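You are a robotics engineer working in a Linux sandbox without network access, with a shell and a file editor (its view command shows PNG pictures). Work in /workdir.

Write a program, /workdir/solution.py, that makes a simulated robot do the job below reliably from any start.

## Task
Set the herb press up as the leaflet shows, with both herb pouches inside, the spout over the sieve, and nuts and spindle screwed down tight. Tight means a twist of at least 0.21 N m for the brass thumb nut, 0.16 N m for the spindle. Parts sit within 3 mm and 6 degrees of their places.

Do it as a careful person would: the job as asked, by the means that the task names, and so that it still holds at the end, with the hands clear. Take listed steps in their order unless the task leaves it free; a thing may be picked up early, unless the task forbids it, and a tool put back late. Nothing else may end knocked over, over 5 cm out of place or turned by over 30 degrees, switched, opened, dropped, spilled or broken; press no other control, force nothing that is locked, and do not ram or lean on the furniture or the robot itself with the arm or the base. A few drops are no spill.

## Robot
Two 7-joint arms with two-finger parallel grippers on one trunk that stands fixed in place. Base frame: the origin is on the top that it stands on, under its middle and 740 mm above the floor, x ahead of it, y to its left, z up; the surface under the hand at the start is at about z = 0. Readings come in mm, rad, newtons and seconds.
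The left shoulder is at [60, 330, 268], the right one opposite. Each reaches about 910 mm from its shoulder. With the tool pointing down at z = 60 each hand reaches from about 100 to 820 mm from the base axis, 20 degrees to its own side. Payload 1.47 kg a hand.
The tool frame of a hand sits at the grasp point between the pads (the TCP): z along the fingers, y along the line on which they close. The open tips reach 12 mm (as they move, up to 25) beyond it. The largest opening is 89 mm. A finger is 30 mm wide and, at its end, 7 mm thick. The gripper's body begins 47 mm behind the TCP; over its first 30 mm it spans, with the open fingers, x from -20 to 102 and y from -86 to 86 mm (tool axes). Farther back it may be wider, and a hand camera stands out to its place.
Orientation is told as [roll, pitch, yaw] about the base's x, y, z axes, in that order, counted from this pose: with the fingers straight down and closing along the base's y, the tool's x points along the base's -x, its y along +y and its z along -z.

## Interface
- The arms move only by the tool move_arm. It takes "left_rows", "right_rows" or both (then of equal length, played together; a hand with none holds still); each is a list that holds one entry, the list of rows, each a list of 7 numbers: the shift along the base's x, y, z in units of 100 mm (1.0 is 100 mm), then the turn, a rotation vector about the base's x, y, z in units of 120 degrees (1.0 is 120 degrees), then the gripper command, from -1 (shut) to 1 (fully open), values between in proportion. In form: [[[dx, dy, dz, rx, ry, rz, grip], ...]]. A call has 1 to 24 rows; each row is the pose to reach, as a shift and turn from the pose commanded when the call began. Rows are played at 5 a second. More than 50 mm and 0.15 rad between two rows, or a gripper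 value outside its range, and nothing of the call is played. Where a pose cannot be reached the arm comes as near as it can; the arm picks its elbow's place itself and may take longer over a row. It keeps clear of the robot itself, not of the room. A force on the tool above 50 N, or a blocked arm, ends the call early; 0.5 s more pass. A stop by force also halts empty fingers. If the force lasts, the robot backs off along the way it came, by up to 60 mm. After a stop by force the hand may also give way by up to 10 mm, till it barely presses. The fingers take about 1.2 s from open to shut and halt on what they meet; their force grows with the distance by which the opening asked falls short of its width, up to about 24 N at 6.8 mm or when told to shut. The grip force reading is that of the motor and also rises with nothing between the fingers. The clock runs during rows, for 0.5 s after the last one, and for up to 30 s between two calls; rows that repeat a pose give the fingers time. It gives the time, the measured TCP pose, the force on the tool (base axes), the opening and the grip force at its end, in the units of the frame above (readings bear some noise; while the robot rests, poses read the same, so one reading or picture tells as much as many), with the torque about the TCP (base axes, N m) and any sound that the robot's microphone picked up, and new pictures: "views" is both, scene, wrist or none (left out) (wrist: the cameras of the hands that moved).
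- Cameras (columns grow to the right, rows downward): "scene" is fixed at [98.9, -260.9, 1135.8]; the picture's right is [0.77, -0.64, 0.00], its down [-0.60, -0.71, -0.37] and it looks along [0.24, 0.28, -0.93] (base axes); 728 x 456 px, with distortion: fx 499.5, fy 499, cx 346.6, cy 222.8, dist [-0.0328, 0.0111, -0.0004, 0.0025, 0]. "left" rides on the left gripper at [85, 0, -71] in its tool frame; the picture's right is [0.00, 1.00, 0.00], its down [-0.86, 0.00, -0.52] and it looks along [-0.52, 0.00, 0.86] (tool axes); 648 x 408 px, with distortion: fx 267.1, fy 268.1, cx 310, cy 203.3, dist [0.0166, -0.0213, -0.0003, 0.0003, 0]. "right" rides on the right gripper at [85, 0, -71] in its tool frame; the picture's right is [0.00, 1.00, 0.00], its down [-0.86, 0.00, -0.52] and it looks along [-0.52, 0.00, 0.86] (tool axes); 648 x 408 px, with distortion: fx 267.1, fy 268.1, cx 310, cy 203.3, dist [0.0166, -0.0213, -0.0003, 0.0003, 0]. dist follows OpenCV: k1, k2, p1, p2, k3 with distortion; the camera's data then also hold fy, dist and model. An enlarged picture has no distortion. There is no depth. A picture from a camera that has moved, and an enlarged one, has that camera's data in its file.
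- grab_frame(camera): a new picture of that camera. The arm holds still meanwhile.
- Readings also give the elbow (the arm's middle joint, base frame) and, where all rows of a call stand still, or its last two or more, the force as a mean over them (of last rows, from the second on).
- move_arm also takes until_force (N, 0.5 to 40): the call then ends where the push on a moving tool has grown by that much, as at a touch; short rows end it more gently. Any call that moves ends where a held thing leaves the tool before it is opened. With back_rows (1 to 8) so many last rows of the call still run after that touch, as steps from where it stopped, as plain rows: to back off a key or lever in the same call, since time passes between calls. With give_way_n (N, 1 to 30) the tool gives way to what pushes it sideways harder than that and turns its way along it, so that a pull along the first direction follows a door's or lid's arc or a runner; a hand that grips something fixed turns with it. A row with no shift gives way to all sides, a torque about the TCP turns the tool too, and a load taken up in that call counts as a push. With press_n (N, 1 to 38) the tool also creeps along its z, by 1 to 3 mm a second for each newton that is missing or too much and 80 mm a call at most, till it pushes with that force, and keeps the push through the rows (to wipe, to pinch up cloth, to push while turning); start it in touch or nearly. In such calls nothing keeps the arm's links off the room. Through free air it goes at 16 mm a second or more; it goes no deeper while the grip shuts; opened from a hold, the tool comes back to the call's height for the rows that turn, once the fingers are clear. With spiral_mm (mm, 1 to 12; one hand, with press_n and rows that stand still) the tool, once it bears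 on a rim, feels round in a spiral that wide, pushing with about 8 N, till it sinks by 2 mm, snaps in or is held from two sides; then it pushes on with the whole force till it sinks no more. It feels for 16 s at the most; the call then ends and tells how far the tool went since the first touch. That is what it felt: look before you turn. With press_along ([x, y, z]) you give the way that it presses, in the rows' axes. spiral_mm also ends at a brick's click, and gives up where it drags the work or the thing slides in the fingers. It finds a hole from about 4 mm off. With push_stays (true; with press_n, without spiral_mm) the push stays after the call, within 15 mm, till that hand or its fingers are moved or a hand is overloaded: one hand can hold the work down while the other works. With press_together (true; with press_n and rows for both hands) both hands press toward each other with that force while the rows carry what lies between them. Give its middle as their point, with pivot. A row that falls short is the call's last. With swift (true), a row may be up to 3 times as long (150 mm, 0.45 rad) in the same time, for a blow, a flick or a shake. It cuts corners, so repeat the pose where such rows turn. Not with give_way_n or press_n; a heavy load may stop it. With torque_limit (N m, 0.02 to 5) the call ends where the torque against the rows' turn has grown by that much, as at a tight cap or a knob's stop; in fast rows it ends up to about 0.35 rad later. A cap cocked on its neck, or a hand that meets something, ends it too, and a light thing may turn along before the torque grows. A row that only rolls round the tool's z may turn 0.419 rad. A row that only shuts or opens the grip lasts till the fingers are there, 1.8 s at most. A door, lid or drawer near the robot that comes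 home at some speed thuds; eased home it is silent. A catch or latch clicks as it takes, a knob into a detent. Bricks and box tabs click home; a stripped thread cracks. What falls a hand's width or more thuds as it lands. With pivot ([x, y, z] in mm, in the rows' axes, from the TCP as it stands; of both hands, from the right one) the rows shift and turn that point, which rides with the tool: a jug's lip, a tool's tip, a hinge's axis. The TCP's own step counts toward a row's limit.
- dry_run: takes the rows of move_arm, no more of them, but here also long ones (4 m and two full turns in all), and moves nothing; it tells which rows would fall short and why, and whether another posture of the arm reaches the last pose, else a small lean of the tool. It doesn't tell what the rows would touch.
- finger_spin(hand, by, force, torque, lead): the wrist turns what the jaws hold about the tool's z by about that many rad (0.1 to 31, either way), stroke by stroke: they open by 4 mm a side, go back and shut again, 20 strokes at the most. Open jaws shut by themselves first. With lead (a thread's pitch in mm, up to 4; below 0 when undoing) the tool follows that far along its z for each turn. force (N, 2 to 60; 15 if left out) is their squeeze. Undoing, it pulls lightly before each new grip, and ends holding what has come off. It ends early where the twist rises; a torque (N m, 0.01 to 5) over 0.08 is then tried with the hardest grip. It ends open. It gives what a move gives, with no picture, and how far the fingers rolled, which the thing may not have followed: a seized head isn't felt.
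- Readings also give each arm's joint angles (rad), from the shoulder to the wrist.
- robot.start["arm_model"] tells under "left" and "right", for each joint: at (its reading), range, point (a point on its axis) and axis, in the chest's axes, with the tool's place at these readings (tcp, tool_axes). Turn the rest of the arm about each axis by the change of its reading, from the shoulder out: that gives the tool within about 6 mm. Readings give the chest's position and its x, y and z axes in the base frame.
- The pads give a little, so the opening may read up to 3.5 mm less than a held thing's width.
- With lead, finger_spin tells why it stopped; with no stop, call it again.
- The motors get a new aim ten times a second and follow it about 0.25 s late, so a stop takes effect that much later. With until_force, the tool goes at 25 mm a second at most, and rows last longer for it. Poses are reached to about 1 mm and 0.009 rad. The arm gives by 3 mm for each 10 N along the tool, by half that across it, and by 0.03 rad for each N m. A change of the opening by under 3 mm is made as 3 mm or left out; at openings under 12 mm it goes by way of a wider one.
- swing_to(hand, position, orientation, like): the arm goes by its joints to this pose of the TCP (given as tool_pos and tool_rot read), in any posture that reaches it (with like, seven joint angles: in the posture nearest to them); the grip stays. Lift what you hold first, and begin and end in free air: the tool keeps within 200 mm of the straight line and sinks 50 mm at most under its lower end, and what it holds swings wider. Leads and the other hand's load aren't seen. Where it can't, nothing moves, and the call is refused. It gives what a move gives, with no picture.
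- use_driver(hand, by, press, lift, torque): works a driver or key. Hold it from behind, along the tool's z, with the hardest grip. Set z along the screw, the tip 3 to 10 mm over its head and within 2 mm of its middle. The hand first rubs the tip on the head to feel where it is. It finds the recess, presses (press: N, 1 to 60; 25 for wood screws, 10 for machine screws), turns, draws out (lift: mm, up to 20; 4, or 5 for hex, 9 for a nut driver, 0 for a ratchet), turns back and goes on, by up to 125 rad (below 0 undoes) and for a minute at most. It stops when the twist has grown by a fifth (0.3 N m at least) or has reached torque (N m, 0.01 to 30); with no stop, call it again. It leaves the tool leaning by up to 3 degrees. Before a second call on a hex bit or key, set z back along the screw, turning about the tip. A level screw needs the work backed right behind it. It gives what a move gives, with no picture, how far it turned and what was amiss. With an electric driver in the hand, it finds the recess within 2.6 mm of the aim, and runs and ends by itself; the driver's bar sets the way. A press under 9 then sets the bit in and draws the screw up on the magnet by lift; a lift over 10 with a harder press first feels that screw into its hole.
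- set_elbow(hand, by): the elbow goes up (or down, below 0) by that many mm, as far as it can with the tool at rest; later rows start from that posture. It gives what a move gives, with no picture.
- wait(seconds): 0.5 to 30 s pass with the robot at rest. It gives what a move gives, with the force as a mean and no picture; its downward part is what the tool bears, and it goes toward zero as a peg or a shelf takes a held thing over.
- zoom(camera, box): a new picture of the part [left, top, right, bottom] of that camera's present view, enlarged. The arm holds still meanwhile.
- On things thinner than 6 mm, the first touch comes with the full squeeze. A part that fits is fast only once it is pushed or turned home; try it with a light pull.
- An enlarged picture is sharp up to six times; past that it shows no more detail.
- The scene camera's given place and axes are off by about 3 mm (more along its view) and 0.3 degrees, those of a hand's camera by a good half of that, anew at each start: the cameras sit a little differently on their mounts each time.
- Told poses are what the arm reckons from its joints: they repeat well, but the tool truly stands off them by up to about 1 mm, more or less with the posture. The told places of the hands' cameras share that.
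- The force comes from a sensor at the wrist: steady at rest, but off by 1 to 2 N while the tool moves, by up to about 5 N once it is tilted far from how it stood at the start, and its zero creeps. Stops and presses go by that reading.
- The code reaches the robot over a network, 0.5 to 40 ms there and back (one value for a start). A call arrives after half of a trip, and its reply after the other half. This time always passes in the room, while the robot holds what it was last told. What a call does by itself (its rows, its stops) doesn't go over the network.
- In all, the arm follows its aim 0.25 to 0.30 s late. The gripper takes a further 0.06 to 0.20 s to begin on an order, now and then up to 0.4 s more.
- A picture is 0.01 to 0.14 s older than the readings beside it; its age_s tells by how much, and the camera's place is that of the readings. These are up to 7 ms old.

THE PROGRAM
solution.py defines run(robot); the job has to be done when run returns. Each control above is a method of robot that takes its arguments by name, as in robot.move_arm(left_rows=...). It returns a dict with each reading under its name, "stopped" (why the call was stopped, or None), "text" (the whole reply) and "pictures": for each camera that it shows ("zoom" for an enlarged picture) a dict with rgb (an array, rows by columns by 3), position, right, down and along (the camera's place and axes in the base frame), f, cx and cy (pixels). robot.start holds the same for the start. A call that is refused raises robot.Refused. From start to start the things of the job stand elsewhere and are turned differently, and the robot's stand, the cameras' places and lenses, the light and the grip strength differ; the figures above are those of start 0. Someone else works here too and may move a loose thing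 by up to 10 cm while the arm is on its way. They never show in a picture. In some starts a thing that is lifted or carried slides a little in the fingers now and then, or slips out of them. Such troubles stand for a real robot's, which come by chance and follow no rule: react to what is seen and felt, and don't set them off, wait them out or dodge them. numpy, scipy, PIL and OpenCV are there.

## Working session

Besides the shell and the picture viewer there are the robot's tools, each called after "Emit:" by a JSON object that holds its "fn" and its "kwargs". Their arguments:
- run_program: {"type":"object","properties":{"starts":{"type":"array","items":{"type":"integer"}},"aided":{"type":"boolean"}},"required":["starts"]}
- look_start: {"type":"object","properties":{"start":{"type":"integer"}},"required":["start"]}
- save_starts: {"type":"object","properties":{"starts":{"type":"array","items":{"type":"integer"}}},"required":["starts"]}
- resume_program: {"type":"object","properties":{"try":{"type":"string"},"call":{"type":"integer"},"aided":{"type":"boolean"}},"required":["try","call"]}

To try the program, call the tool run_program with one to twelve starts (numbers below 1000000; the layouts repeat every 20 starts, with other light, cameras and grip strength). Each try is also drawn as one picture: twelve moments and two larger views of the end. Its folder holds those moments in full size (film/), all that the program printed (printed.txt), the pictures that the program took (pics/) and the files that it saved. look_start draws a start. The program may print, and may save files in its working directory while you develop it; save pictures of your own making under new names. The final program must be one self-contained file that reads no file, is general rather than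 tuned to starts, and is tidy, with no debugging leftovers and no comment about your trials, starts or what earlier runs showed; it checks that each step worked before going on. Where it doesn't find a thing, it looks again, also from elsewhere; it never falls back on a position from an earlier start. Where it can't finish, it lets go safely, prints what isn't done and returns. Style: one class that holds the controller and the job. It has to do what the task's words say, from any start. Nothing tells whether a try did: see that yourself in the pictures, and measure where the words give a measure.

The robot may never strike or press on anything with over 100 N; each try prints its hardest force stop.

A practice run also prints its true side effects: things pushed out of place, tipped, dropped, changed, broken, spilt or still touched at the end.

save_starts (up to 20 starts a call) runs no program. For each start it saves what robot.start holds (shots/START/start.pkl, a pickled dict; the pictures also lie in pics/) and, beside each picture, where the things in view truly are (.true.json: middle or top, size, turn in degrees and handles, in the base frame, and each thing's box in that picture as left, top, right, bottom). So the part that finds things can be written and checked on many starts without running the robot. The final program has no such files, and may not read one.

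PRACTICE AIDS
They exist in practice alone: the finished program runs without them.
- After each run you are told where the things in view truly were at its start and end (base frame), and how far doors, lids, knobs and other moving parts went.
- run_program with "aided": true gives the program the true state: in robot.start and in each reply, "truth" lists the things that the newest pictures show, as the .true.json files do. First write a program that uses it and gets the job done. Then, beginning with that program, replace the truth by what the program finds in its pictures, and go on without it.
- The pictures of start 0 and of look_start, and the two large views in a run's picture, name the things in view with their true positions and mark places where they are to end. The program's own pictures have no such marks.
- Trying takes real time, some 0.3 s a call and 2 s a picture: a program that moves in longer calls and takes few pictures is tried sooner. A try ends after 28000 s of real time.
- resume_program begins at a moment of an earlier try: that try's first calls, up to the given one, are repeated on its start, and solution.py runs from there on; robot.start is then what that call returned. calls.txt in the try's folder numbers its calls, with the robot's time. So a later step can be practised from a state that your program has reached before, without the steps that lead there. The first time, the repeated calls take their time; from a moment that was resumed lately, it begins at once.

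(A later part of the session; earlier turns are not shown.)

```bash
cd /workdir; mkdir -p dev; cat > dev/lay.py <<'E'
import json,pickle,cv2,numpy as np
for i in range(20):
    th={}
    s=pickle.load(open(f'shots/{i}/start.pkl','rb'))
    print('---',i,s['left_tool_pos'],s['right_tool_pos'],s['left_tool_rot'],s['right_tool_rot'],s['pictures']['scene']['position'],s['pictures']['scene']['along'],s['pictures']['scene']['f'],s['pictures']['left']['f'], s['chest position'])
    for t in json.load(open(f'shots/{i}/pics/000_scene.true.json'))['things']:
        print('   ',t['name'],t['centre'],t['size'],t['yaw'],t['tilt'])
ims=[pickle.load(open(f'shots/{i}/start.pkl','rb'))['pictures']['scene']['rgb'] for i in range(20)]
for k in range(0,20,4):
    m=np.vstack([np.hstack(ims[k:k+2]),np.hstack(ims[k+2:k+4])])
    cv2.imwrite(f'dev/sc{k}.png',m[:,:,::-1])
E
python3 dev/lay.py
```

```text
--- 0 [333.3, 206.3, 367.7] [447.2, -118.8, 277.3] [0.0, 0.0, 0.0] [0.0, 0.0, 0.0] [  98.9 -260.9 1135.8] [ 0.2369  0.2834 -0.9293] 499.5 267.1 [-0.1, 0.1, 268.1]
    white beaker [112.0, 159.0, 18.0] [44.0, 44.0, 36.0] -20.0 0
    red sieve [225.0, 249.0, 11.0] [47.0, 47.0, 21.0] 23.0 0
    drip pan [423.0, 173.0, 12.0] [92.0, 123.0, 24.0] 94.0 0
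    drain disc [538.0, 318.0, 5.0] [49.0, 49.0, 9.0] 109.0 0
    perforated sleeve [607.0, 117.0, 31.0] [58.0, 58.0, 62.0] -89.0 0
    herb pouch [401.0, 357.0, 10.0] [47.0, 46.0, 20.0] 32.0 0
    herb pouch [533.0, 46.0, 10.0] [47.0, 46.0, 20.0] -164.0 0
    white plunger [89.0, -164.0, 18.0] [50.0, 50.0, 36.0] 125.0 0
    green crossbar [363.0, -290.0, 8.0] [170.0, 28.0, 16.0] 53.0 0
    brass thumb nut [486.0, -245.0, 38.0] [30.0, 30.0, 16.0] 90.0 0
    brass thumb nut [486.0, -295.0, 38.0] [30.0, 30.0, 16.0] 90.0 0
    spindle [500.0, -27.0, 23.0] [52.0, 45.0, 88.0] -57.0 90
    press frame [369.0, -60.0, 95.0] [176.0, 165.0, 190.0] -90.0 0
    press leaflet [637.0, -318.0, 133.0] [420.0, 193.0, 265.0] -92.0 0
--- 1 [410.3, 402.1, 332.7] [488.9, -58.0, 361.0] [0.002, 0.0, -0.002] [0.0, 0.0, 0.0] [ -84.5   56.7 1081.5] [ 0.3234  0.0208 -0.946 ] 463.3 267.1 [0.0, -0.0, 268.2]
    white beaker [159.0, 146.0, 18.0] [44.0, 44.0, 36.0] -92.0 0
    red sieve [301.0, 346.0, 11.0] [47.0, 47.0, 21.0] 172.0 0
    drip pan [294.0, 218.0, 12.0] [92.0, 123.0, 24.0] -80.0 0
    drain disc [553.0, 293.0, 5.0] [49.0, 49.0, 9.0] 156.0 0
    perforated sleeve [527.0, 143.0, 31.0] [58.0, 58.0, 62.0] 39.0 0
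    herb pouch [495.0, 40.0, 10.0] [47.0, 46.0, 20.0] -134.0 0
    herb pouch [417.0, 297.0, 10.0] [47.0, 46.0, 20.0] 33.0 0
    white plunger [155.0, -201.0, 18.0] [50.0, 50.0, 36.0] -110.0 0
    green crossbar [342.0, -181.0, 8.0] [170.0, 28.0, 16.0] 88.0 0
    brass thumb nut [436.0, -145.0, 38.0] [30.0, 30.0, 16.0] 90.0 0
    brass thumb nut [436.0, -195.0, 38.0] [30.0, 30.0, 16.0] 90.0 0
    spindle [249.0, -138.0, 23.0] [52.0, 45.0, 88.0] 129.0 90
    press leaflet [587.0, -268.0, 133.0] [420.0, 193.0, 265.0] -88.0 0
    press frame [319.0, 40.0, 95.0] [176.0, 165.0, 190.0] -90.0 0
--- 2 [398.2, 235.7, 332.0] [372.8, -119.4, 354.0] [0.0, 0.0, 0.002] [0.0, 0.0, 0.002] [ -32.1 -466.1 1439.3] [ 0.2338  0.3051 -0.9232] 607.6 267.1 [-0.0, 0.2, 268.0]
    white beaker [224.0, 173.0, 18.0] [44.0, 44.0, 36.0] -175.0 0
    red sieve [342.0, 89.0, 11.0] [47.0, 47.0, 21.0] -22.0 0
    drip pan [584.0, -2.0, 12.0] [92.0, 123.0, 24.0] 128.0 0
    drain disc [119.0, 213.0, 5.0] [49.0, 49.0, 9.0] -108.0 0
    perforated sleeve [607.0, 131.0, 31.0] [58.0, 58.0, 62.0] 3.0 0
    herb pouch [180.0, 58.0, 10.0] [47.0, 46.0, 20.0] 101.0 0
    herb pouch [479.0, 139.0, 10.0] [47.0, 46.0, 20.0] 57.0 0
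    white plunger [233.0, -198.0, 18.0] [50.0, 50.0, 36.0] 96.0 0
    green crossbar [329.0, -270.0, 8.0] [170.0, 28.0, 16.0] 96.0 0
    brass thumb nut [486.0, -245.0, 38.0] [30.0, 30.0, 16.0] 90.0 0
    brass thumb nut [486.0, -295.0, 38.0] [30.0, 30.0, 16.0] 90.0 0
    spindle [432.0, -462.0, 23.0] [52.0, 45.0, 88.0] 67.0 90
    press frame [369.0, -60.0, 95.0] [176.0, 165.0, 190.0] -90.0 0
    press leaflet [642.0, -352.0, 133.0] [420.0, 193.0, 265.0] -89.0 0
--- 3 [316.6, 464.1, 369.6] [462.2, 21.0, 288.2] [-0.003, 0.0, 0.0] [0.0, 0.0, 0.0] [  27.8   97.3 1091.5] [ 0.2244  0.1011 -0.9692] 466.4 267.1 [-0.1, -0.1, 268.1]
    white beaker [192.0, 52.0, 18.0] [44.0, 44.0, 36.0] 31.0 0
    red sieve [595.0, 523.0, 11.0] [47.0, 47.0, 21.0] -76.0 0
    drip pan [121.0, 536.0, 12.0] [92.0, 123.0, 24.0] 141.0 0
    drain disc [351.0, 618.0, 5.0] [49.0, 49.0, 9.0] 140.0 0
    perforated sleeve [441.0, 404.0, 31.0] [58.0, 58.0, 62.0] 117.0 0
    herb pouch [628.0, 343.0, 10.0] [47.0, 46.0, 20.0] -124.0 0
    herb pouch [548.0, 276.0, 10.0] [47.0, 46.0, 20.0] 128.0 0
    white plunger [206.0, 373.0, 18.0] [50.0, 50.0, 36.0] -174.0 0
    green crossbar [317.0, 6.0, 8.0] [170.0, 28.0, 16.0] 67.0 0
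    brass thumb nut [486.0, 55.0, 38.0] [30.0, 30.0, 16.0] 90.0 0
    brass thumb nut [485.0, -42.0, 38.0] [30.0, 30.0, 16.0] 95.0 0
    spindle [473.0, -126.0, 23.0] [52.0, 45.0, 88.0] -39.0 90
    press leaflet [637.0, -30.0, 133.0] [420.0, 193.0, 265.0] -90.0 0
    press frame [369.0, 240.0, 95.0] [176.0, 165.0, 190.0] -90.0 0
--- 4 [348.1, 178.8, 365.7] [382.5, -80.5, 316.7] [0.0, -0.002, 0.0] [0.0, 0.002, 0.0] [   -8.6 -1024.1   988.9] [ 0.317   0.6397 -0.7002] 607.6 267.1 [0.1, 0.1, 268.0]
    white beaker [513.0, 263.0, 18.0] [44.0, 44.0, 36.0] -100.0 0
    red sieve [425.0, 308.0, 11.0] [47.0, 47.0, 21.0] -168.0 0
    drip pan [378.0, 213.0, 12.0] [92.0, 123.0, 24.0] -88.0 0
    drain disc [506.0, 160.0, 5.0] [49.0, 49.0, 9.0] -51.0 0
    perforated sleeve [648.0, 80.0, 31.0] [58.0, 58.0, 62.0] -28.0 0
    herb pouch [176.0, -2.0, 10.0] [47.0, 46.0, 20.0] -17.0 0
    herb pouch [179.0, 209.0, 10.0] [47.0, 46.0, 20.0] 81.0 0
    white plunger [410.0, -277.0, 18.0] [50.0, 50.0, 36.0] 74.0 0
    green crossbar [332.0, -394.0, 8.0] [170.0, 28.0, 16.0] -158.0 0
    brass thumb nut [486.0, -245.0, 38.0] [30.0, 30.0, 16.0] 90.0 0
    brass thumb nut [486.0, -295.0, 38.0] [30.0, 30.0, 16.0] 90.0 0
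    spindle [143.0, -238.0, 23.0] [52.0, 45.0, 88.0] 94.0 90
    press frame [369.0, -60.0, 95.0] [176.0, 165.0, 190.0] -90.0 0
    press leaflet [633.0, -316.0, 133.0] [420.0, 193.0, 265.0] -88.0 0
--- 5 [370.9, 277.6, 331.9] [457.0, -74.9, 276.2] [0.0, 0.0, 0.002] [0.0, -0.002, 0.0] [  81.7 -813.1  699.6] [ 0.3473  0.7314 -0.5868] 543.1 267.1 [0.1, 0.0, 268.0]
    white beaker [198.0, 30.0, 18.0] [44.0, 44.0, 36.0] -123.0 0
    red sieve [263.0, 135.0, 11.0] [47.0, 47.0, 21.0] 97.0 0
    drip pan [572.0, 8.0, 12.0] [92.0, 123.0, 24.0] 104.0 0
    drain disc [522.0, 325.0, 5.0] [49.0, 49.0, 9.0] -146.0 0
    perforated sleeve [388.0, 122.0, 31.0] [58.0, 58.0, 62.0] 178.0 0
    herb pouch [493.0, 176.0, 10.0] [47.0, 46.0, 20.0] 106.0 0
    herb pouch [196.0, 306.0, 10.0] [47.0, 46.0, 20.0] 155.0 0
    white plunger [187.0, -108.0, 18.0] [50.0, 50.0, 36.0] -51.0 0
    green crossbar [256.0, -296.0, 8.0] [170.0, 28.0, 16.0] 5.0 0
    brass thumb nut [486.0, -245.0, 38.0] [30.0, 30.0, 16.0] 90.0 0
    brass thumb nut [486.0, -295.0, 38.0] [30.0, 30.0, 16.0] 90.0 0
    spindle [385.0, -376.0, 23.0] [52.0, 45.0, 88.0] -2.0 90
    press frame [369.0, -60.0, 95.0] [176.0, 165.0, 190.0] -90.0 0
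    press leaflet [637.0, -294.0, 133.0] [420.0, 193.0, 265.0] -90.0 0
--- 6 [402.1, 228.6, 280.3] [370.1, -128.2, 325.8] [0.0, 0.0, 0.0] [0.0, 0.0, 0.0] [-201.  -242.1 1465.8] [ 0.3989  0.0894 -0.9126] 607.6 267.1 [0.2, -0.0, 268.0]
    white beaker [346.0, 281.0, 18.0] [44.0, 44.0, 36.0] -79.0 0
    red sieve [208.0, 30.0, 11.0] [47.0, 47.0, 21.0] -28.0 0
    drip pan [335.0, 126.0, 12.0] [92.0, 123.0, 24.0] 101.0 0
    drain disc [114.0, 172.0, 5.0] [49.0, 49.0, 9.0] 49.0 0
    perforated sleeve [346.0, -221.0, 31.0] [58.0, 58.0, 62.0] 95.0 0
    herb pouch [422.0, 289.0, 10.0] [47.0, 46.0, 20.0] -87.0 0
    herb pouch [510.0, 159.0, 10.0] [47.0, 46.0, 20.0] 177.0 0
    white plunger [192.0, -119.0, 18.0] [50.0, 50.0, 36.0] 156.0 0
    green crossbar [304.0, -319.0, 8.0] [170.0, 28.0, 16.0] -172.0 0
    brass thumb nut [486.0, -245.0, 38.0] [30.0, 30.0, 16.0] 90.0 0
    brass thumb nut [485.0, -295.0, 38.0] [30.0, 30.0, 16.0] 97.0 0
    spindle [503.0, -8.0, 23.0] [52.0, 45.0, 88.0] 162.0 90
    press frame [369.0, -60.0, 95.0] [176.0, 165.0, 190.0] -90.0 0
    press leaflet [637.0, -353.0, 133.0] [420.0, 193.0, 265.0] -91.0 0
--- 7 [425.4, 182.5, 309.0] [362.1, -150.0, 338.8] [0.0, 0.0, 0.002] [0.0, 0.0, 0.0] [  92.8 -828.7  742.6] [ 0.3392  0.6796 -0.6505] 607.6 267.1 [-0.1, 0.1, 268.1]
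    white beaker [203.0, -142.0, 18.0] [44.0, 44.0, 36.0] -153.0 0
    red sieve [238.0, 287.0, 11.0] [47.0, 47.0, 21.0] 172.0 0
    drip pan [416.0, 133.0, 12.0] [92.0, 123.0, 24.0] -49.0 0
    drain disc [246.0, 121.0, 5.0] [49.0, 49.0, 9.0] -63.0 0
    perforated sleeve [146.0, 106.0, 31.0] [58.0, 58.0, 62.0] -143.0 0
    herb pouch [430.0, 284.0, 10.0] [47.0, 46.0, 20.0] 173.0 0
    herb pouch [564.0, 189.0, 10.0] [47.0, 46.0, 20.0] -152.0 0
    white plunger [177.0, -324.0, 18.0] [50.0, 50.0, 36.0] 15.0 0
    green crossbar [343.0, -223.0, 8.0] [170.0, 28.0, 16.0] -178.0 0
    brass thumb nut [486.0, -245.0, 38.0] [30.0, 30.0, 16.0] 90.0 0
    brass thumb nut [486.0, -295.0, 38.0] [30.0, 30.0, 16.0] 90.0 0
    spindle [588.0, -11.0, 23.0] [52.0, 45.0, 88.0] -162.0 90
    press frame [369.0, -60.0, 95.0] [176.0, 165.0, 190.0] -90.0 0
    press leaflet [636.0, -346.0, 133.0] [420.0, 193.0, 265.0] -92.0 0
--- 8 [396.4, 238.4, 278.6] [386.9, -61.3, 287.5] [0.0, 0.002, 0.002] [-0.002, 0.0, 0.002] [ -609.  -1014.4   517.4] [ 0.6849  0.6668 -0.2937] 607.6 267.1 [0.0, 0.1, 268.0]
    white beaker [342.0, 345.0, 18.0] [44.0, 44.0, 36.0] 179.0 0
    drip pan [323.0, 146.0, 12.0] [92.0, 123.0, 24.0] -11.0 0
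    drain disc [268.0, 304.0, 5.0] [49.0, 49.0, 9.0] 101.0 0
    perforated sleeve [437.0, 159.0, 31.0] [58.0, 58.0, 62.0] 156.0 0
    herb pouch [597.0, 79.0, 10.0] [47.0, 46.0, 20.0] -118.0 0
    herb pouch [161.0, 82.0, 10.0] [47.0, 46.0, 20.0] 5.0 0
    white plunger [86.0, -100.0, 18.0] [50.0, 50.0, 36.0] -143.0 0
    green crossbar [326.0, -458.0, 8.0] [170.0, 28.0, 16.0] 67.0 0
    brass thumb nut [436.0, -295.0, 38.0] [30.0, 30.0, 16.0] 90.0 0
    brass thumb nut [436.0, -345.0, 38.0] [30.0, 30.0, 16.0] 90.0 0
    spindle [448.0, -38.0, 23.0] [52.0, 45.0, 88.0] 172.0 90
    press frame [319.0, -110.0, 95.0] [176.0, 165.0, 190.0] -90.0 0
    press leaflet [585.0, -383.0, 133.0] [420.0, 193.0, 265.0] -89.0 0
--- 9 [361.3, 150.8, 325.0] [434.2, -162.1, 267.7] [0.0, 0.0, 0.002] [0.0, -0.002, 0.0] [ -716.  -1124.8  1079.2] [ 0.556   0.643  -0.5267] 607.6 267.1 [0.0, -0.1, 268.0]
    white beaker [123.0, 49.0, 18.0] [44.0, 44.0, 36.0] -99.0 0
    red sieve [338.0, 365.0, 11.0] [47.0, 47.0, 21.0] 60.0 0
    drip pan [286.0, 196.0, 12.0] [92.0, 123.0, 24.0] -84.0 0
    perforated sleeve [411.0, 141.0, 31.0] [58.0, 58.0, 62.0] 137.0 0
    herb pouch [415.0, 28.0, 10.0] [47.0, 46.0, 20.0] -36.0 0
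    herb pouch [537.0, 134.0, 10.0] [47.0, 46.0, 20.0] -94.0 0
    white plunger [101.0, -36.0, 18.0] [50.0, 50.0, 36.0] 33.0 0
    green crossbar [233.0, -240.0, 8.0] [170.0, 28.0, 16.0] -163.0 0
    brass thumb nut [386.0, -195.0, 38.0] [30.0, 30.0, 16.0] 90.0 0
    brass thumb nut [386.0, -245.0, 38.0] [30.0, 30.0, 16.0] 90.0 0
    spindle [369.0, -372.0, 23.0] [52.0, 45.0, 88.0] -28.0 90
    press leaflet [536.0, -276.0, 133.0] [420.0, 193.0, 265.0] -91.0 0
    press frame [269.0, -10.0, 95.0] [176.0, 165.0, 190.0] -90.0 0
--- 10 [388.4, 387.2, 363.5] [386.8, -62.3, 287.4] [0.0, 0.002, 0.002] [-0.002, 0.0, 0.0] [   4.9  163.9 1066.1] [ 0.3452 -0.136  -0.9286] 607.6 267.1 [-0.1, -0.1, 267.9]
    white beaker [427.0, 262.0, 18.0] [44.0, 44.0, 36.0] -105.0 0
    red sieve [123.0, 201.0, 11.0] [47.0, 47.0, 21.0] -124.0 0
    drip pan [297.0, 194.0, 12.0] [92.0, 123.0, 24.0] -71.0 0
    drain disc [275.0, 359.0, 5.0] [49.0, 49.0, 9.0] -38.0 0
    perforated sleeve [425.0, 133.0, 31.0] [58.0, 58.0, 62.0] -70.0 0
    herb pouch [523.0, 205.0, 10.0] [47.0, 46.0, 20.0] -71.0 0
    herb pouch [616.0, 270.0, 10.0] [47.0, 46.0, 20.0] -155.0 0
    white plunger [207.0, -234.0, 18.0] [50.0, 50.0, 36.0] -119.0 0
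    green crossbar [142.0, 21.0, 8.0] [170.0, 28.0, 16.0] 116.0 0
    brass thumb nut [436.0, -195.0, 38.0] [30.0, 30.0, 16.0] 90.0 0
    brass thumb nut [436.0, -245.0, 38.0] [30.0, 30.0, 16.0] 90.0 0
    spindle [288.0, -380.0, 23.0] [52.0, 45.0, 88.0] -137.0 90
    press frame [319.0, -10.0, 95.0] [176.0, 165.0, 190.0] -90.0 0
    press leaflet [578.0, -250.0, 133.0] [420.0, 193.0, 265.0] -93.0 0
--- 11 [384.0, 258.0, 326.6] [448.1, -115.4, 262.9] [0.0, 0.0, 0.0] [0.0, 0.0, 0.002] [-1009.9 -2492.6   793.6] [ 0.4603  0.8581 -0.2275] 607.6 267.1 [-0.1, 0.1, 268.1]
    white beaker [444.0, 113.0, 18.0] [44.0, 44.0, 36.0] -135.0 0
    red sieve [115.0, -1.0, 11.0] [47.0, 47.0, 21.0] -53.0 0
    drip pan [277.0, 84.0, 12.0] [92.0, 123.0, 24.0] -62.0 0
    drain disc [234.0, 235.0, 5.0] [49.0, 49.0, 9.0] 12.0 0
    perforated sleeve [570.0, 8.0, 31.0] [58.0, 58.0, 62.0] -116.0 0
    herb pouch [469.0, -124.0, 10.0] [47.0, 46.0, 20.0] -103.0 0
    herb pouch [334.0, 331.0, 10.0] [47.0, 46.0, 20.0] 117.0 0
    green crossbar [232.0, -315.0, 8.0] [170.0, 28.0, 16.0] -72.0 0
    brass thumb nut [386.0, -295.0, 38.0] [30.0, 30.0, 16.0] 90.0 0
    brass thumb nut [386.0, -345.0, 38.0] [30.0, 30.0, 16.0] 90.0 0
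    spindle [356.0, -431.0, 23.0] [52.0, 45.0, 88.0] 13.0 90
    press frame [269.0, -110.0, 95.0] [176.0, 165.0, 190.0] -90.0 0
    press leaflet [525.0, -400.0, 133.0] [420.0, 193.0, 265.0] -89.0 0
--- 12 [406.0, 221.7, 327.1] [424.8, -183.1, 282.3] [0.002, -0.002, -0.003] [0.0, 0.0, 0.0] [-146.3  361.   906.7] [ 0.4496 -0.3528 -0.8206] 434.6 267.1 [-0.1, 0.1, 267.9]
    white beaker [674.0, 48.0, 18.0] [44.0, 44.0, 36.0] 86.0 0
    red sieve [272.0, 204.0, 11.0] [47.0, 47.0, 21.0] -32.0 0
    drip pan [395.0, 99.0, 12.0] [92.0, 123.0, 24.0] -83.0 0
    drain disc [123.0, 148.0, 5.0] [49.0, 49.0, 9.0] 127.0 0
    perforated sleeve [524.0, 27.0, 31.0] [58.0, 58.0, 62.0] 142.0 0
    herb pouch [353.0, 275.0, 10.0] [47.0, 46.0, 20.0] -149.0 0
    herb pouch [612.0, 245.0, 10.0] [47.0, 46.0, 20.0] 29.0 0
    white plunger [284.0, -223.0, 18.0] [50.0, 50.0, 36.0] -113.0 0
    green crossbar [350.0, -317.0, 8.0] [170.0, 28.0, 16.0] 17.0 0
    brass thumb nut [486.0, -245.0, 38.0] [30.0, 30.0, 16.0] 90.0 0
    brass thumb nut [486.0, -295.0, 38.0] [30.0, 30.0, 16.0] 90.0 0
    spindle [486.0, -350.0, 48.0] [52.0, 45.0, 88.0] 90.0 0
    press frame [369.0, -60.0, 95.0] [176.0, 165.0, 190.0] -90.0 0
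    press leaflet [648.0, -320.0, 133.0] [420.0, 193.0, 265.0] -91.0 0
--- 13 [362.6, 362.6, 329.4] [462.4, -18.5, 316.5] [0.0, 0.0, 0.001] [0.0, 0.0, 0.0] [-213.7  308.6 1394.4] [ 0.3758 -0.1571 -0.9133] 607.6 267.1 [-0.0, 0.1, 268.1]
    white beaker [497.0, 112.0, 18.0] [44.0, 44.0, 36.0] -66.0 0
    red sieve [77.0, 153.0, 11.0] [47.0, 47.0, 21.0] 121.0 0
    drip pan [349.0, 250.0, 12.0] [92.0, 123.0, 24.0] -40.0 0
    drain disc [186.0, 443.0, 5.0] [49.0, 49.0, 9.0] -142.0 0
    perforated sleeve [513.0, 211.0, 31.0] [58.0, 58.0, 62.0] -116.0 0
    herb pouch [501.0, 335.0, 10.0] [47.0, 46.0, 20.0] 165.0 0
    herb pouch [441.0, 410.0, 10.0] [47.0, 46.0, 20.0] -32.0 0
    white plunger [165.0, 165.0, 18.0] [50.0, 50.0, 36.0] -27.0 0
    green crossbar [266.0, -263.0, 8.0] [170.0, 28.0, 16.0] 3.0 0
    brass thumb nut [436.0, -145.0, 38.0] [30.0, 30.0, 16.0] 90.0 0
    brass thumb nut [436.0, -195.0, 38.0] [30.0, 30.0, 16.0] 90.0 0
    spindle [322.0, -147.0, 23.0] [52.0, 45.0, 88.0] -9.0 90
    press frame [318.0, 40.0, 95.0] [176.0, 165.0, 190.0] -90.0 0
    press leaflet [584.0, -221.0, 133.0] [420.0, 193.0, 265.0] -94.0 0
--- 14 [439.9, 397.1, 290.8] [385.1, -71.0, 361.7] [0.0, 0.0, 0.0] [0.0, 0.0, 0.0] [  38.4 -859.6  714.9] [ 0.3716  0.6981 -0.612 ] 594.5 267.1 [0.1, -0.1, 268.0]
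    white beaker [255.0, 230.0, 18.0] [44.0, 44.0, 36.0] -109.0 0
    red sieve [164.0, -18.0, 11.0] [47.0, 47.0, 21.0] 168.0 0
    drip pan [362.0, 171.0, 12.0] [92.0, 123.0, 24.0] -10.0 0
    drain disc [486.0, 253.0, 5.0] [49.0, 49.0, 9.0] 63.0 0
    perforated sleeve [583.0, -34.0, 31.0] [58.0, 58.0, 62.0] -24.0 0
    herb pouch [563.0, 127.0, 10.0] [47.0, 46.0, 20.0] -142.0 0
    herb pouch [515.0, 342.0, 10.0] [47.0, 46.0, 20.0] -99.0 0
    white plunger [285.0, -255.0, 18.0] [50.0, 50.0, 36.0] -1.0 0
    green crossbar [400.0, -320.0, 8.0] [170.0, 28.0, 16.0] 100.0 0
    brass thumb nut [486.0, -245.0, 38.0] [30.0, 30.0, 16.0] 90.0 0
    brass thumb nut [486.0, -295.0, 38.0] [30.0, 30.0, 16.0] 90.0 0
    spindle [483.0, -500.0, 23.0] [52.0, 45.0, 88.0] -105.0 90
    press frame [369.0, -60.0, 95.0] [176.0, 165.0, 190.0] -90.0 0
--- 15 [415.5, 202.9, 308.0] [372.2, -121.4, 367.8] [0.0, 0.0, 0.0] [0.0, 0.0, 0.0] [-137.2  -33.  1411.6] [ 0.321  -0.0354 -0.9464] 607.6 267.1 [0.2, -0.0, 268.0]
    white beaker [380.0, 74.0, 18.0] [44.0, 44.0, 36.0] 63.0 0
    red sieve [577.0, -64.0, 11.0] [47.0, 47.0, 21.0] 178.0 0
    drip pan [482.0, 247.0, 12.0] [92.0, 123.0, 24.0] 75.0 0
    drain disc [248.0, 286.0, 5.0] [49.0, 49.0, 9.0] 83.0 0
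    perforated sleeve [502.0, -55.0, 31.0] [58.0, 58.0, 62.0] -99.0 0
    herb pouch [449.0, 128.0, 10.0] [47.0, 46.0, 20.0] -88.0 0
    herb pouch [275.0, 63.0, 10.0] [47.0, 46.0, 20.0] 95.0 0
    white plunger [172.0, -178.0, 18.0] [50.0, 50.0, 36.0] -76.0 0
    green crossbar [233.0, -422.0, 8.0] [170.0, 28.0, 16.0] 70.0 0
    brass thumb nut [436.0, -295.0, 38.0] [30.0, 30.0, 16.0] 90.0 0
    brass thumb nut [436.0, -345.0, 38.0] [30.0, 30.0, 16.0] 90.0 0
    spindle [358.0, -293.0, 23.0] [52.0, 45.0, 88.0] 137.0 90
    press frame [319.0, -110.0, 95.0] [176.0, 165.0, 190.0] -90.0 0
    press leaflet [599.0, -378.0, 133.0] [420.0, 193.0, 265.0] -90.0 0
--- 16 [386.6, 62.6, 304.8] [395.6, -240.4, 333.8] [0.002, 0.002, 0.002] [-0.002, 0.002, 0.002] [-121.1   28.7 1125.3] [ 0.4312 -0.0375 -0.9015] 607.6 267.1 [0.1, -0.1, 268.0]
    white beaker [196.0, 42.0, 18.0] [44.0, 44.0, 36.0] -81.0 0
    red sieve [201.0, 214.0, 11.0] [47.0, 47.0, 21.0] 144.0 0
    drip pan [359.0, 393.0, 12.0] [92.0, 123.0, 24.0] -173.0 0
    drain disc [231.0, -113.0, 5.0] [49.0, 49.0, 9.0] 179.0 0
    perforated sleeve [558.0, 257.0, 31.0] [58.0, 58.0, 62.0] -90.0 0
    herb pouch [545.0, 33.0, 10.0] [47.0, 46.0, 20.0] 38.0 0
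    herb pouch [466.0, 116.0, 10.0] [47.0, 46.0, 20.0] -18.0 0
    white plunger [263.0, -232.0, 18.0] [50.0, 50.0, 36.0] 176.0 0
    green crossbar [401.0, -361.0, 8.0] [170.0, 28.0, 16.0] 80.0 0
    brass thumb nut [486.0, -245.0, 38.0] [30.0, 30.0, 16.0] 90.0 0
    brass thumb nut [486.0, -295.0, 38.0] [30.0, 30.0, 16.0] 90.0 0
    spindle [505.0, -389.0, 19.0] [52.0, 45.0, 88.0] -58.0 80
    press frame [369.0, -60.0, 95.0] [176.0, 165.0, 190.0] -90.0 0
    press leaflet [637.0, -330.0, 133.0] [420.0, 193.0, 265.0] -90.0 0
--- 17 [420.9, 190.7, 309.5] [414.2, -206.2, 322.2] [0.0, 0.0, -0.002] [0.0, 0.0, 0.002] [ -49.3   69.9 1114.6] [ 0.34   -0.1046 -0.9346] 490.8 267.1 [0.0, 0.0, 268.0]
    white beaker [377.0, 293.0, 18.0] [44.0, 44.0, 36.0] 54.0 0
    red sieve [117.0, 209.0, 11.0] [47.0, 47.0, 21.0] 119.0 0
    drip pan [354.0, 120.0, 12.0] [92.0, 123.0, 24.0] -25.0 0
    drain disc [510.0, 158.0, 5.0] [49.0, 49.0, 9.0] -36.0 0
    perforated sleeve [476.0, 48.0, 31.0] [58.0, 58.0, 62.0] 67.0 0
    herb pouch [461.0, -135.0, 10.0] [47.0, 46.0, 20.0] -41.0 0
    herb pouch [182.0, -32.0, 10.0] [47.0, 46.0, 20.0] -30.0 0
    white plunger [177.0, -414.0, 18.0] [50.0, 50.0, 36.0] 22.0 0
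    green crossbar [315.0, -382.0, 8.0] [170.0, 28.0, 16.0] 96.0 0
    brass thumb nut [436.0, -295.0, 38.0] [30.0, 30.0, 16.0] 90.0 0
    brass thumb nut [436.0, -345.0, 38.0] [30.0, 30.0, 16.0] 81.0 0
    spindle [420.0, -446.0, 23.0] [52.0, 45.0, 88.0] 36.0 90
    press frame [319.0, -110.0, 95.0] [176.0, 165.0, 190.0] -90.0 0
    press leaflet [593.0, -417.0, 133.0] [420.0, 193.0, 265.0] -89.0 0
--- 18 [444.8, 127.4, 268.4] [338.4, -197.5, 350.0] [0.0, 0.0, 0.001] [0.0, 0.0, 0.0] [  88.4 -904.6  695.3] [ 0.3414  0.7522 -0.5636] 604.2 267.1 [0.1, -0.2, 268.0]
    white beaker [190.0, 116.0, 18.0] [44.0, 44.0, 36.0] -1.0 0
    red sieve [258.0, 195.0, 11.0] [47.0, 47.0, 21.0] -23.0 0
    drip pan [416.0, 163.0, 12.0] [92.0, 123.0, 24.0] -96.0 0
    drain disc [117.0, -14.0, 5.0] [49.0, 49.0, 9.0] 25.0 0
    perforated sleeve [597.0, -15.0, 31.0] [58.0, 58.0, 62.0] -172.0 0
    herb pouch [542.0, 80.0, 10.0] [47.0, 46.0, 20.0] 150.0 0
    herb pouch [657.0, 122.0, 10.0] [47.0, 46.0, 20.0] 19.0 0
    white plunger [352.0, -398.0, 18.0] [50.0, 50.0, 36.0] -85.0 0
    green crossbar [257.0, -239.0, 8.0] [170.0, 28.0, 16.0] 21.0 0
    brass thumb nut [486.0, -245.0, 38.0] [30.0, 30.0, 16.0] 90.0 0
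    brass thumb nut [486.0, -295.0, 38.0] [30.0, 30.0, 16.0] 90.0 0
    spindle [423.0, -301.0, 23.0] [52.0, 45.0, 88.0] -62.0 90
    press frame [369.0, -60.0, 95.0] [176.0, 165.0, 190.0] -90.0 0
    press leaflet [621.0, -331.0, 133.0] [420.0, 193.0, 265.0] -88.0 0
--- 19 [449.2, 110.9, 269.1] [336.2, -201.2, 360.5] [0.002, 0.0, 0.0] [-0.002, 0.0, 0.002] [   87.6 -1015.8   506.1] [ 0.2836  0.8723 -0.3984] 607.6 267.1 [-0.0, 0.2, 268.1]
    white beaker [134.0, -110.0, 18.0] [44.0, 44.0, 36.0] -121.0 0
    red sieve [253.0, 215.0, 11.0] [47.0, 47.0, 21.0] 75.0 0
    drip pan [244.0, 91.0, 12.0] [92.0, 123.0, 24.0] -85.0 0
    drain disc [374.0, 249.0, 5.0] [49.0, 49.0, 9.0] 151.0 0
    perforated sleeve [408.0, 84.0, 31.0] [58.0, 58.0, 62.0] -63.0 0
    herb pouch [517.0, 100.0, 10.0] [47.0, 46.0, 20.0] 0.0 0
    white plunger [186.0, -323.0, 18.0] [50.0, 50.0, 36.0] -77.0 0
    green crossbar [351.0, -390.0, 8.0] [170.0, 28.0, 16.0] -88.0 0
    brass thumb nut [436.0, -295.0, 38.0] [30.0, 30.0, 16.0] 90.0 0
    brass thumb nut [436.0, -345.0, 38.0] [30.0, 30.0, 16.0] 90.0 0
    spindle [431.0, -435.0, 23.0] [52.0, 45.0, 88.0] -88.0 90
    press frame [319.0, -110.0, 95.0] [176.0, 165.0, 190.0] -90.0 0
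    press leaflet [591.0, -359.0, 133.0] [420.0, 193.0, 265.0] -91.0 0
```

View /workdir/dev/sc0.png

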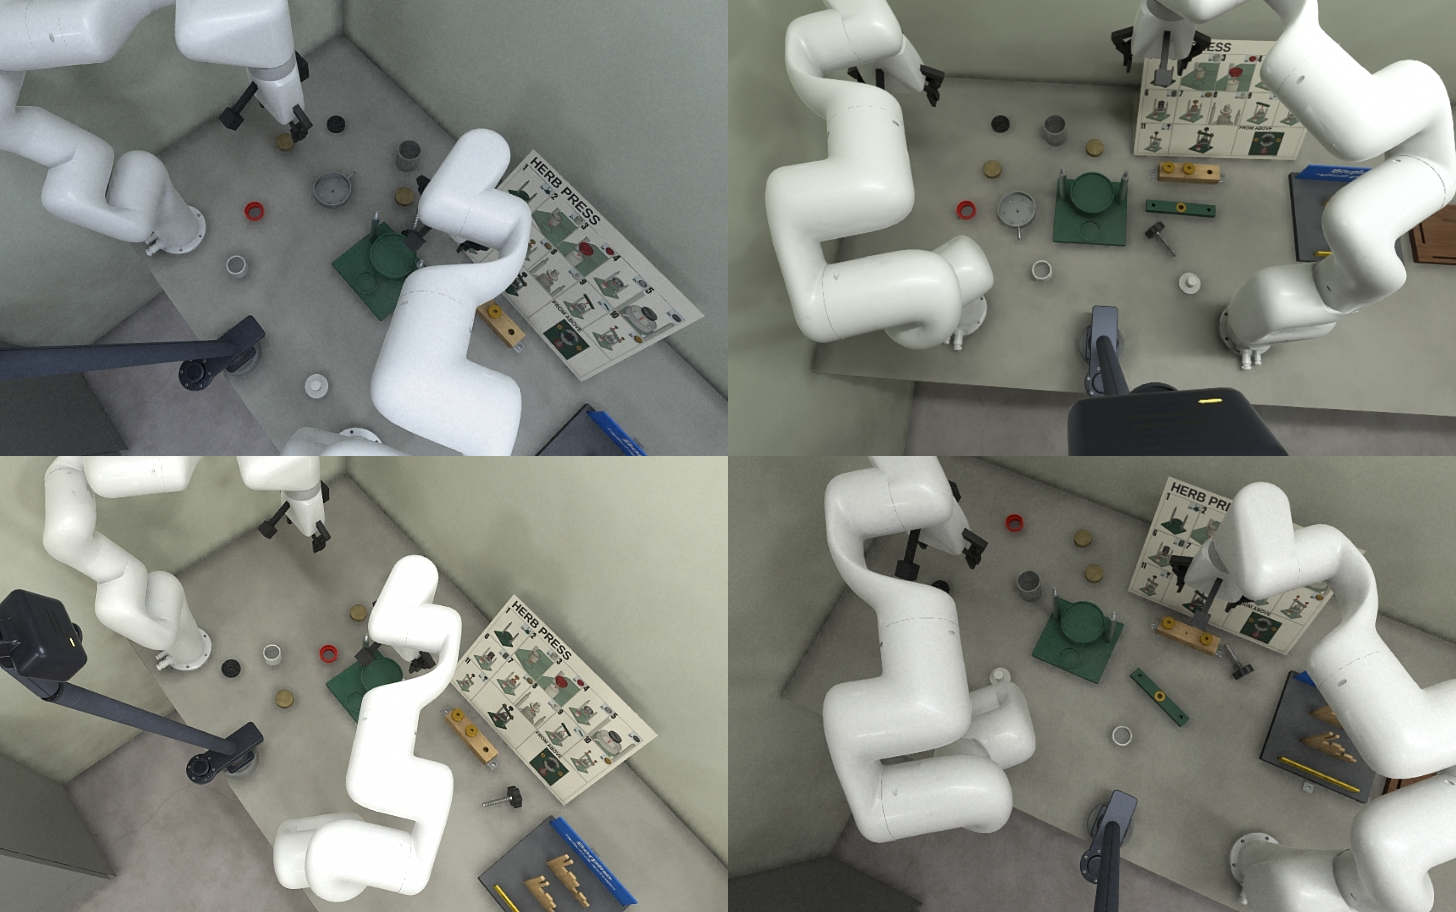

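View /workdir/dev/sc4.png

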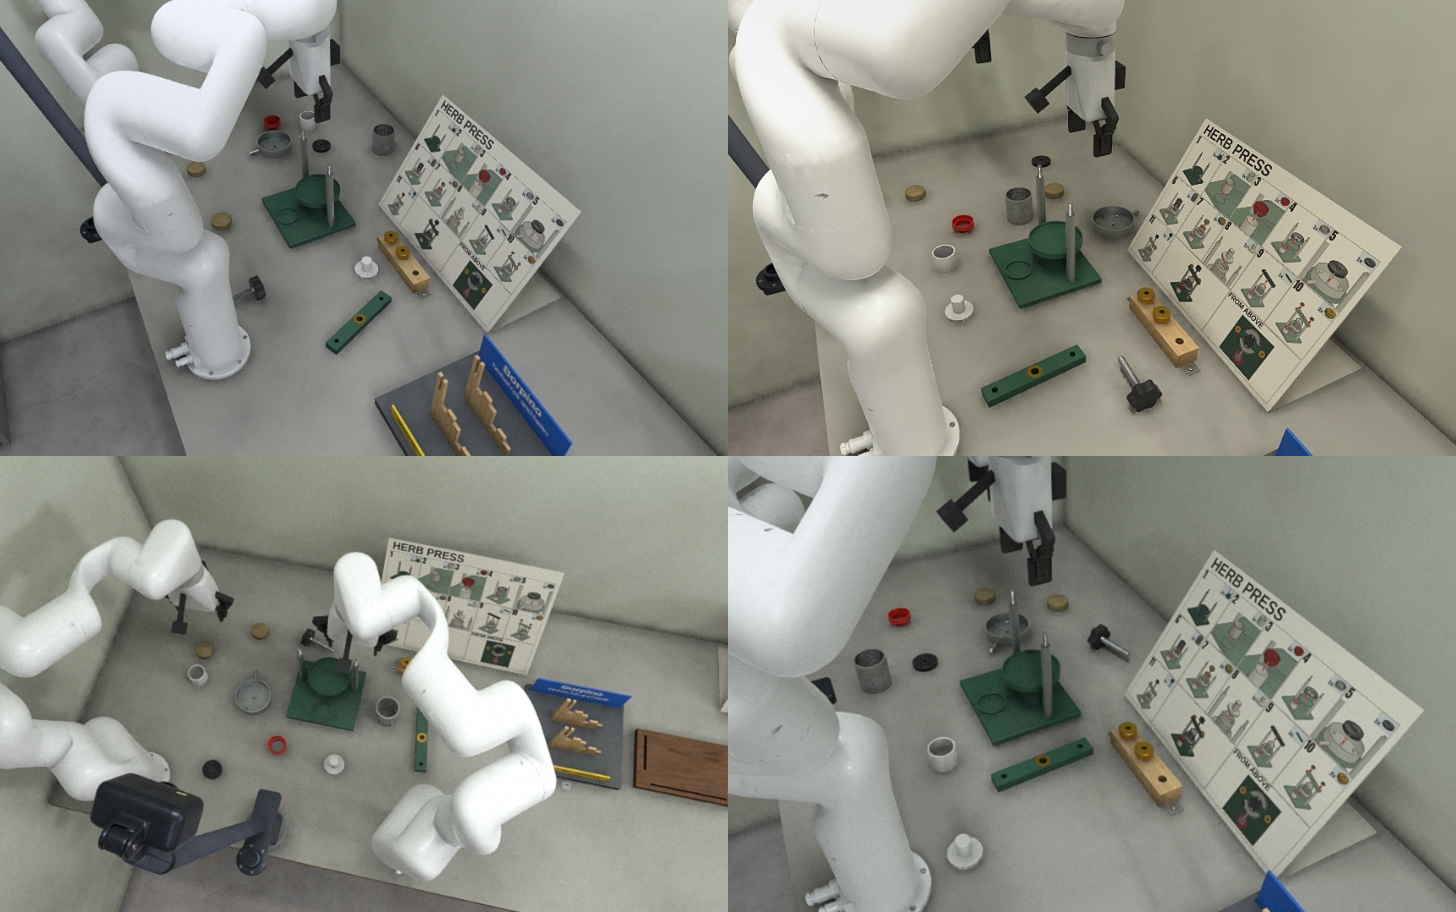

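View /workdir/dev/sc8.png

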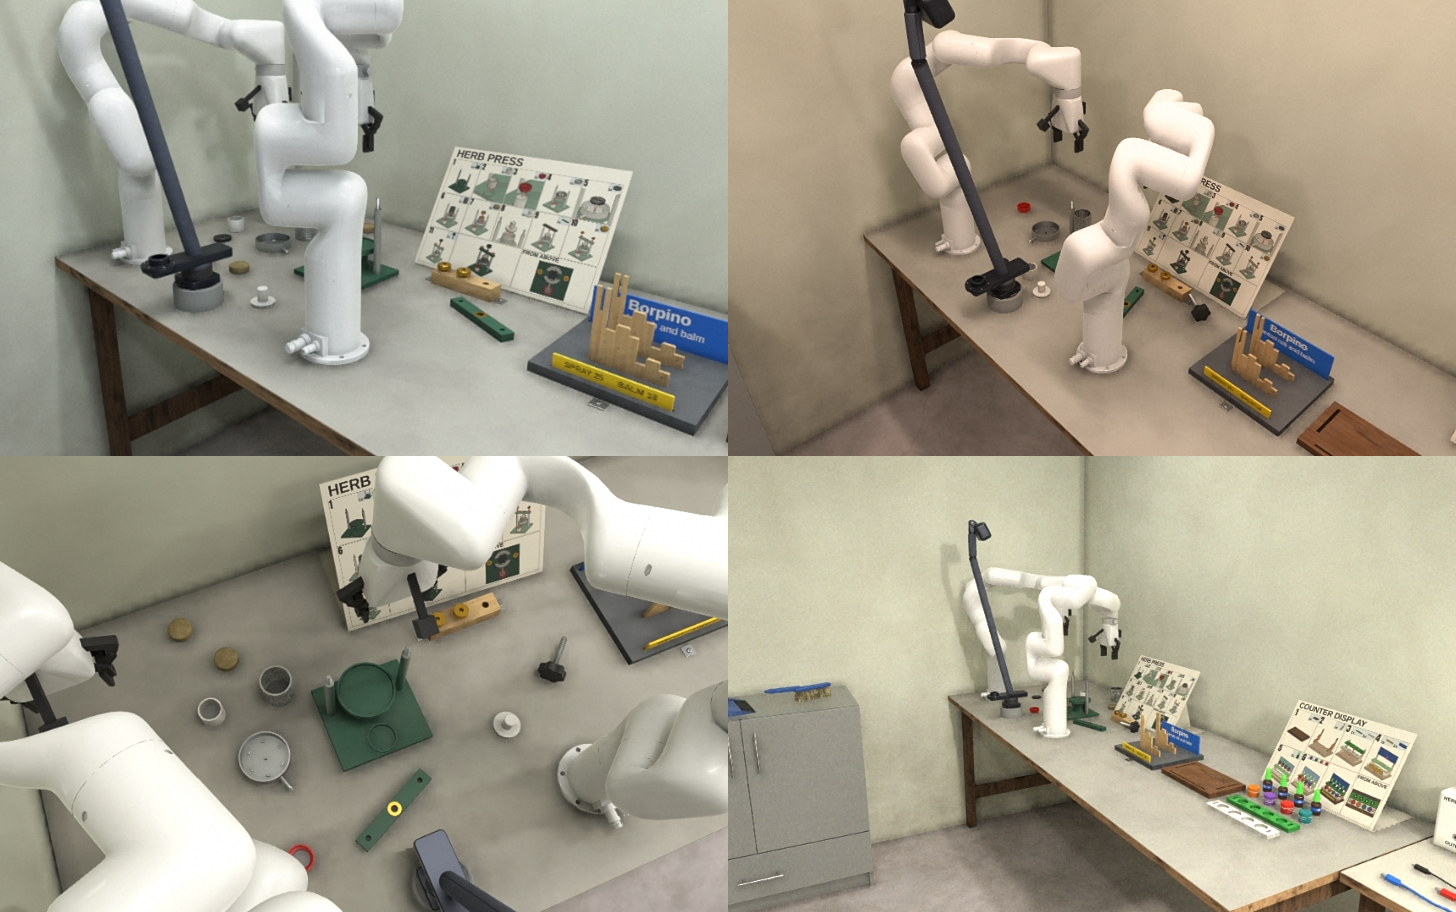

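View /workdir/dev/sc12.png

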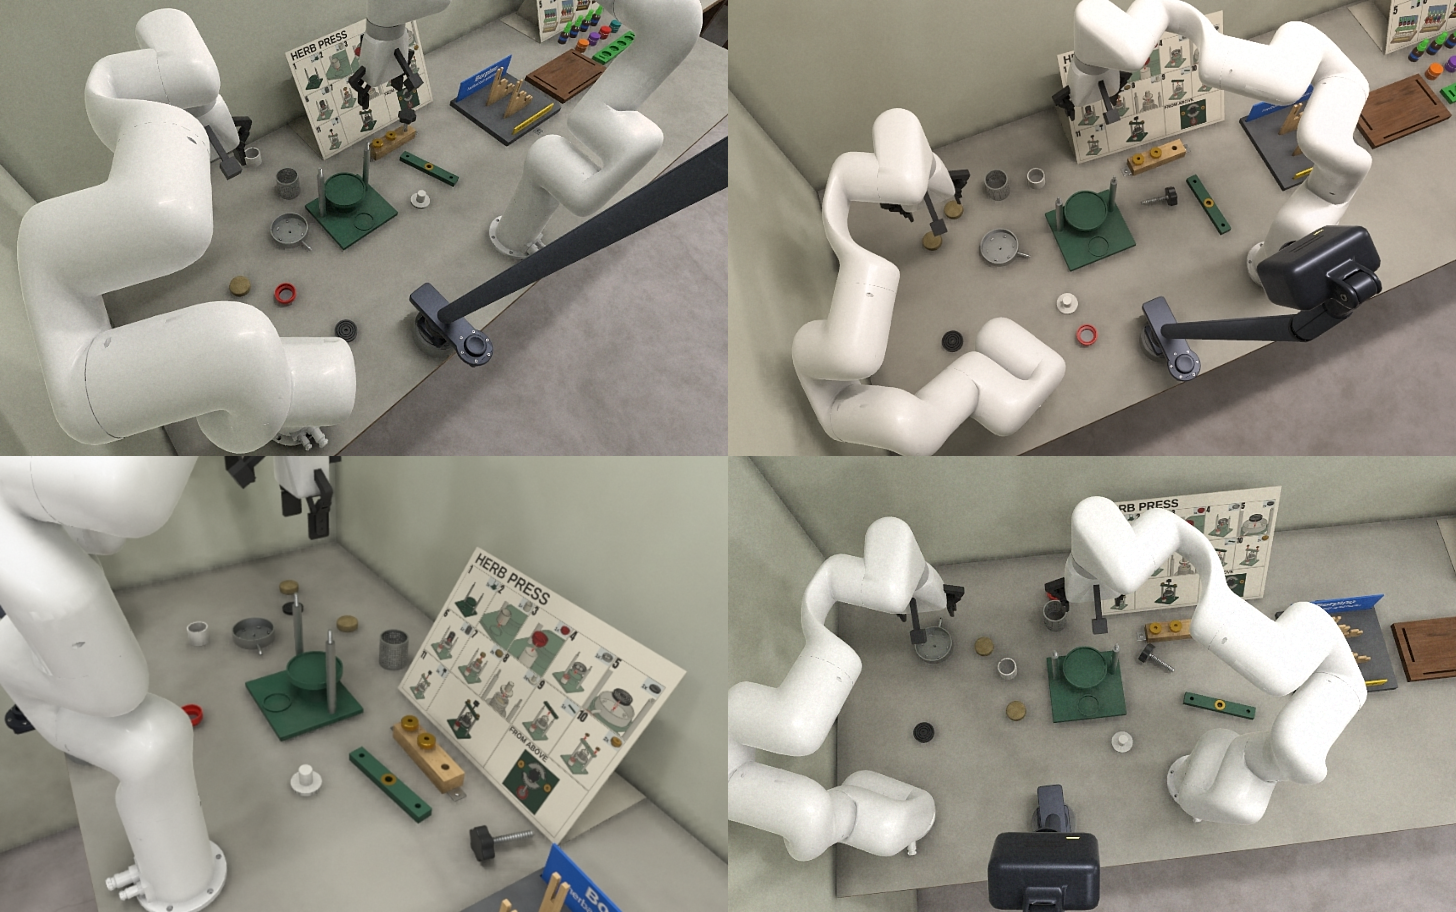

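View /workdir/dev/sc16.png

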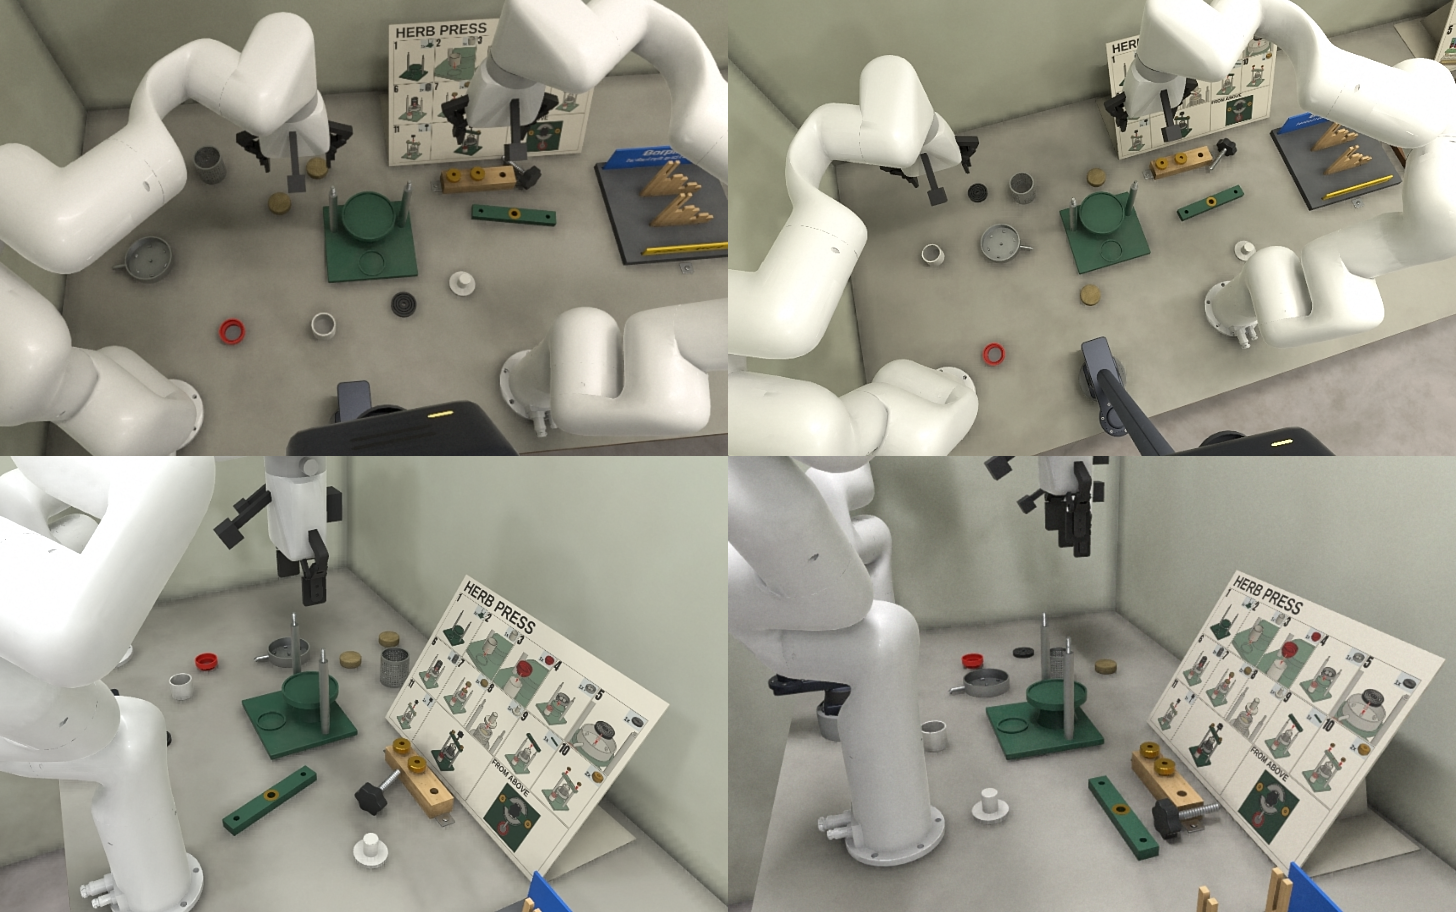

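```bash
cd /workdir; cat > solution.py <<'E'
import numpy as np, cv2, json
from scipy.spatial.transform import Rotation as Ro
def save(n,p):
    cv2.imwrite(n+'.png',p['rgb'][:,:,::-1])
def run(robot):
    s=robot.start
    print(json.dumps(s.get('truth')))
    r=robot.zoom(camera='scene',box=[380,110,680,410]); save('z_all',r['pictures']['zoom'])
    print({k:(v if k!='rgb' else v.shape) for k,v in r['pictures']['zoom'].items()})
    r=robot.swing_to(hand='right',position=[500,-300,300],orientation=[0,-0.35,0])
    print(r['text']); print(r.keys())
    r=robot.grab_frame(camera='right'); save('leaf',r['pictures']['right'])
    print(r['text'])
    for i,b in enumerate([[100,0,330,145],[310,0,540,145],[100,120,330,265],[310,120,540,265]]):
        r=robot.zoom(camera='right',box=b); save('leaf%d'%i,r['pictures']['zoom'])
        print({k:(v if k!='rgb' else v.shape) for k,v in r['pictures']['zoom'].items()})
    print(r['text'])
E
```

```text
(no output)
```

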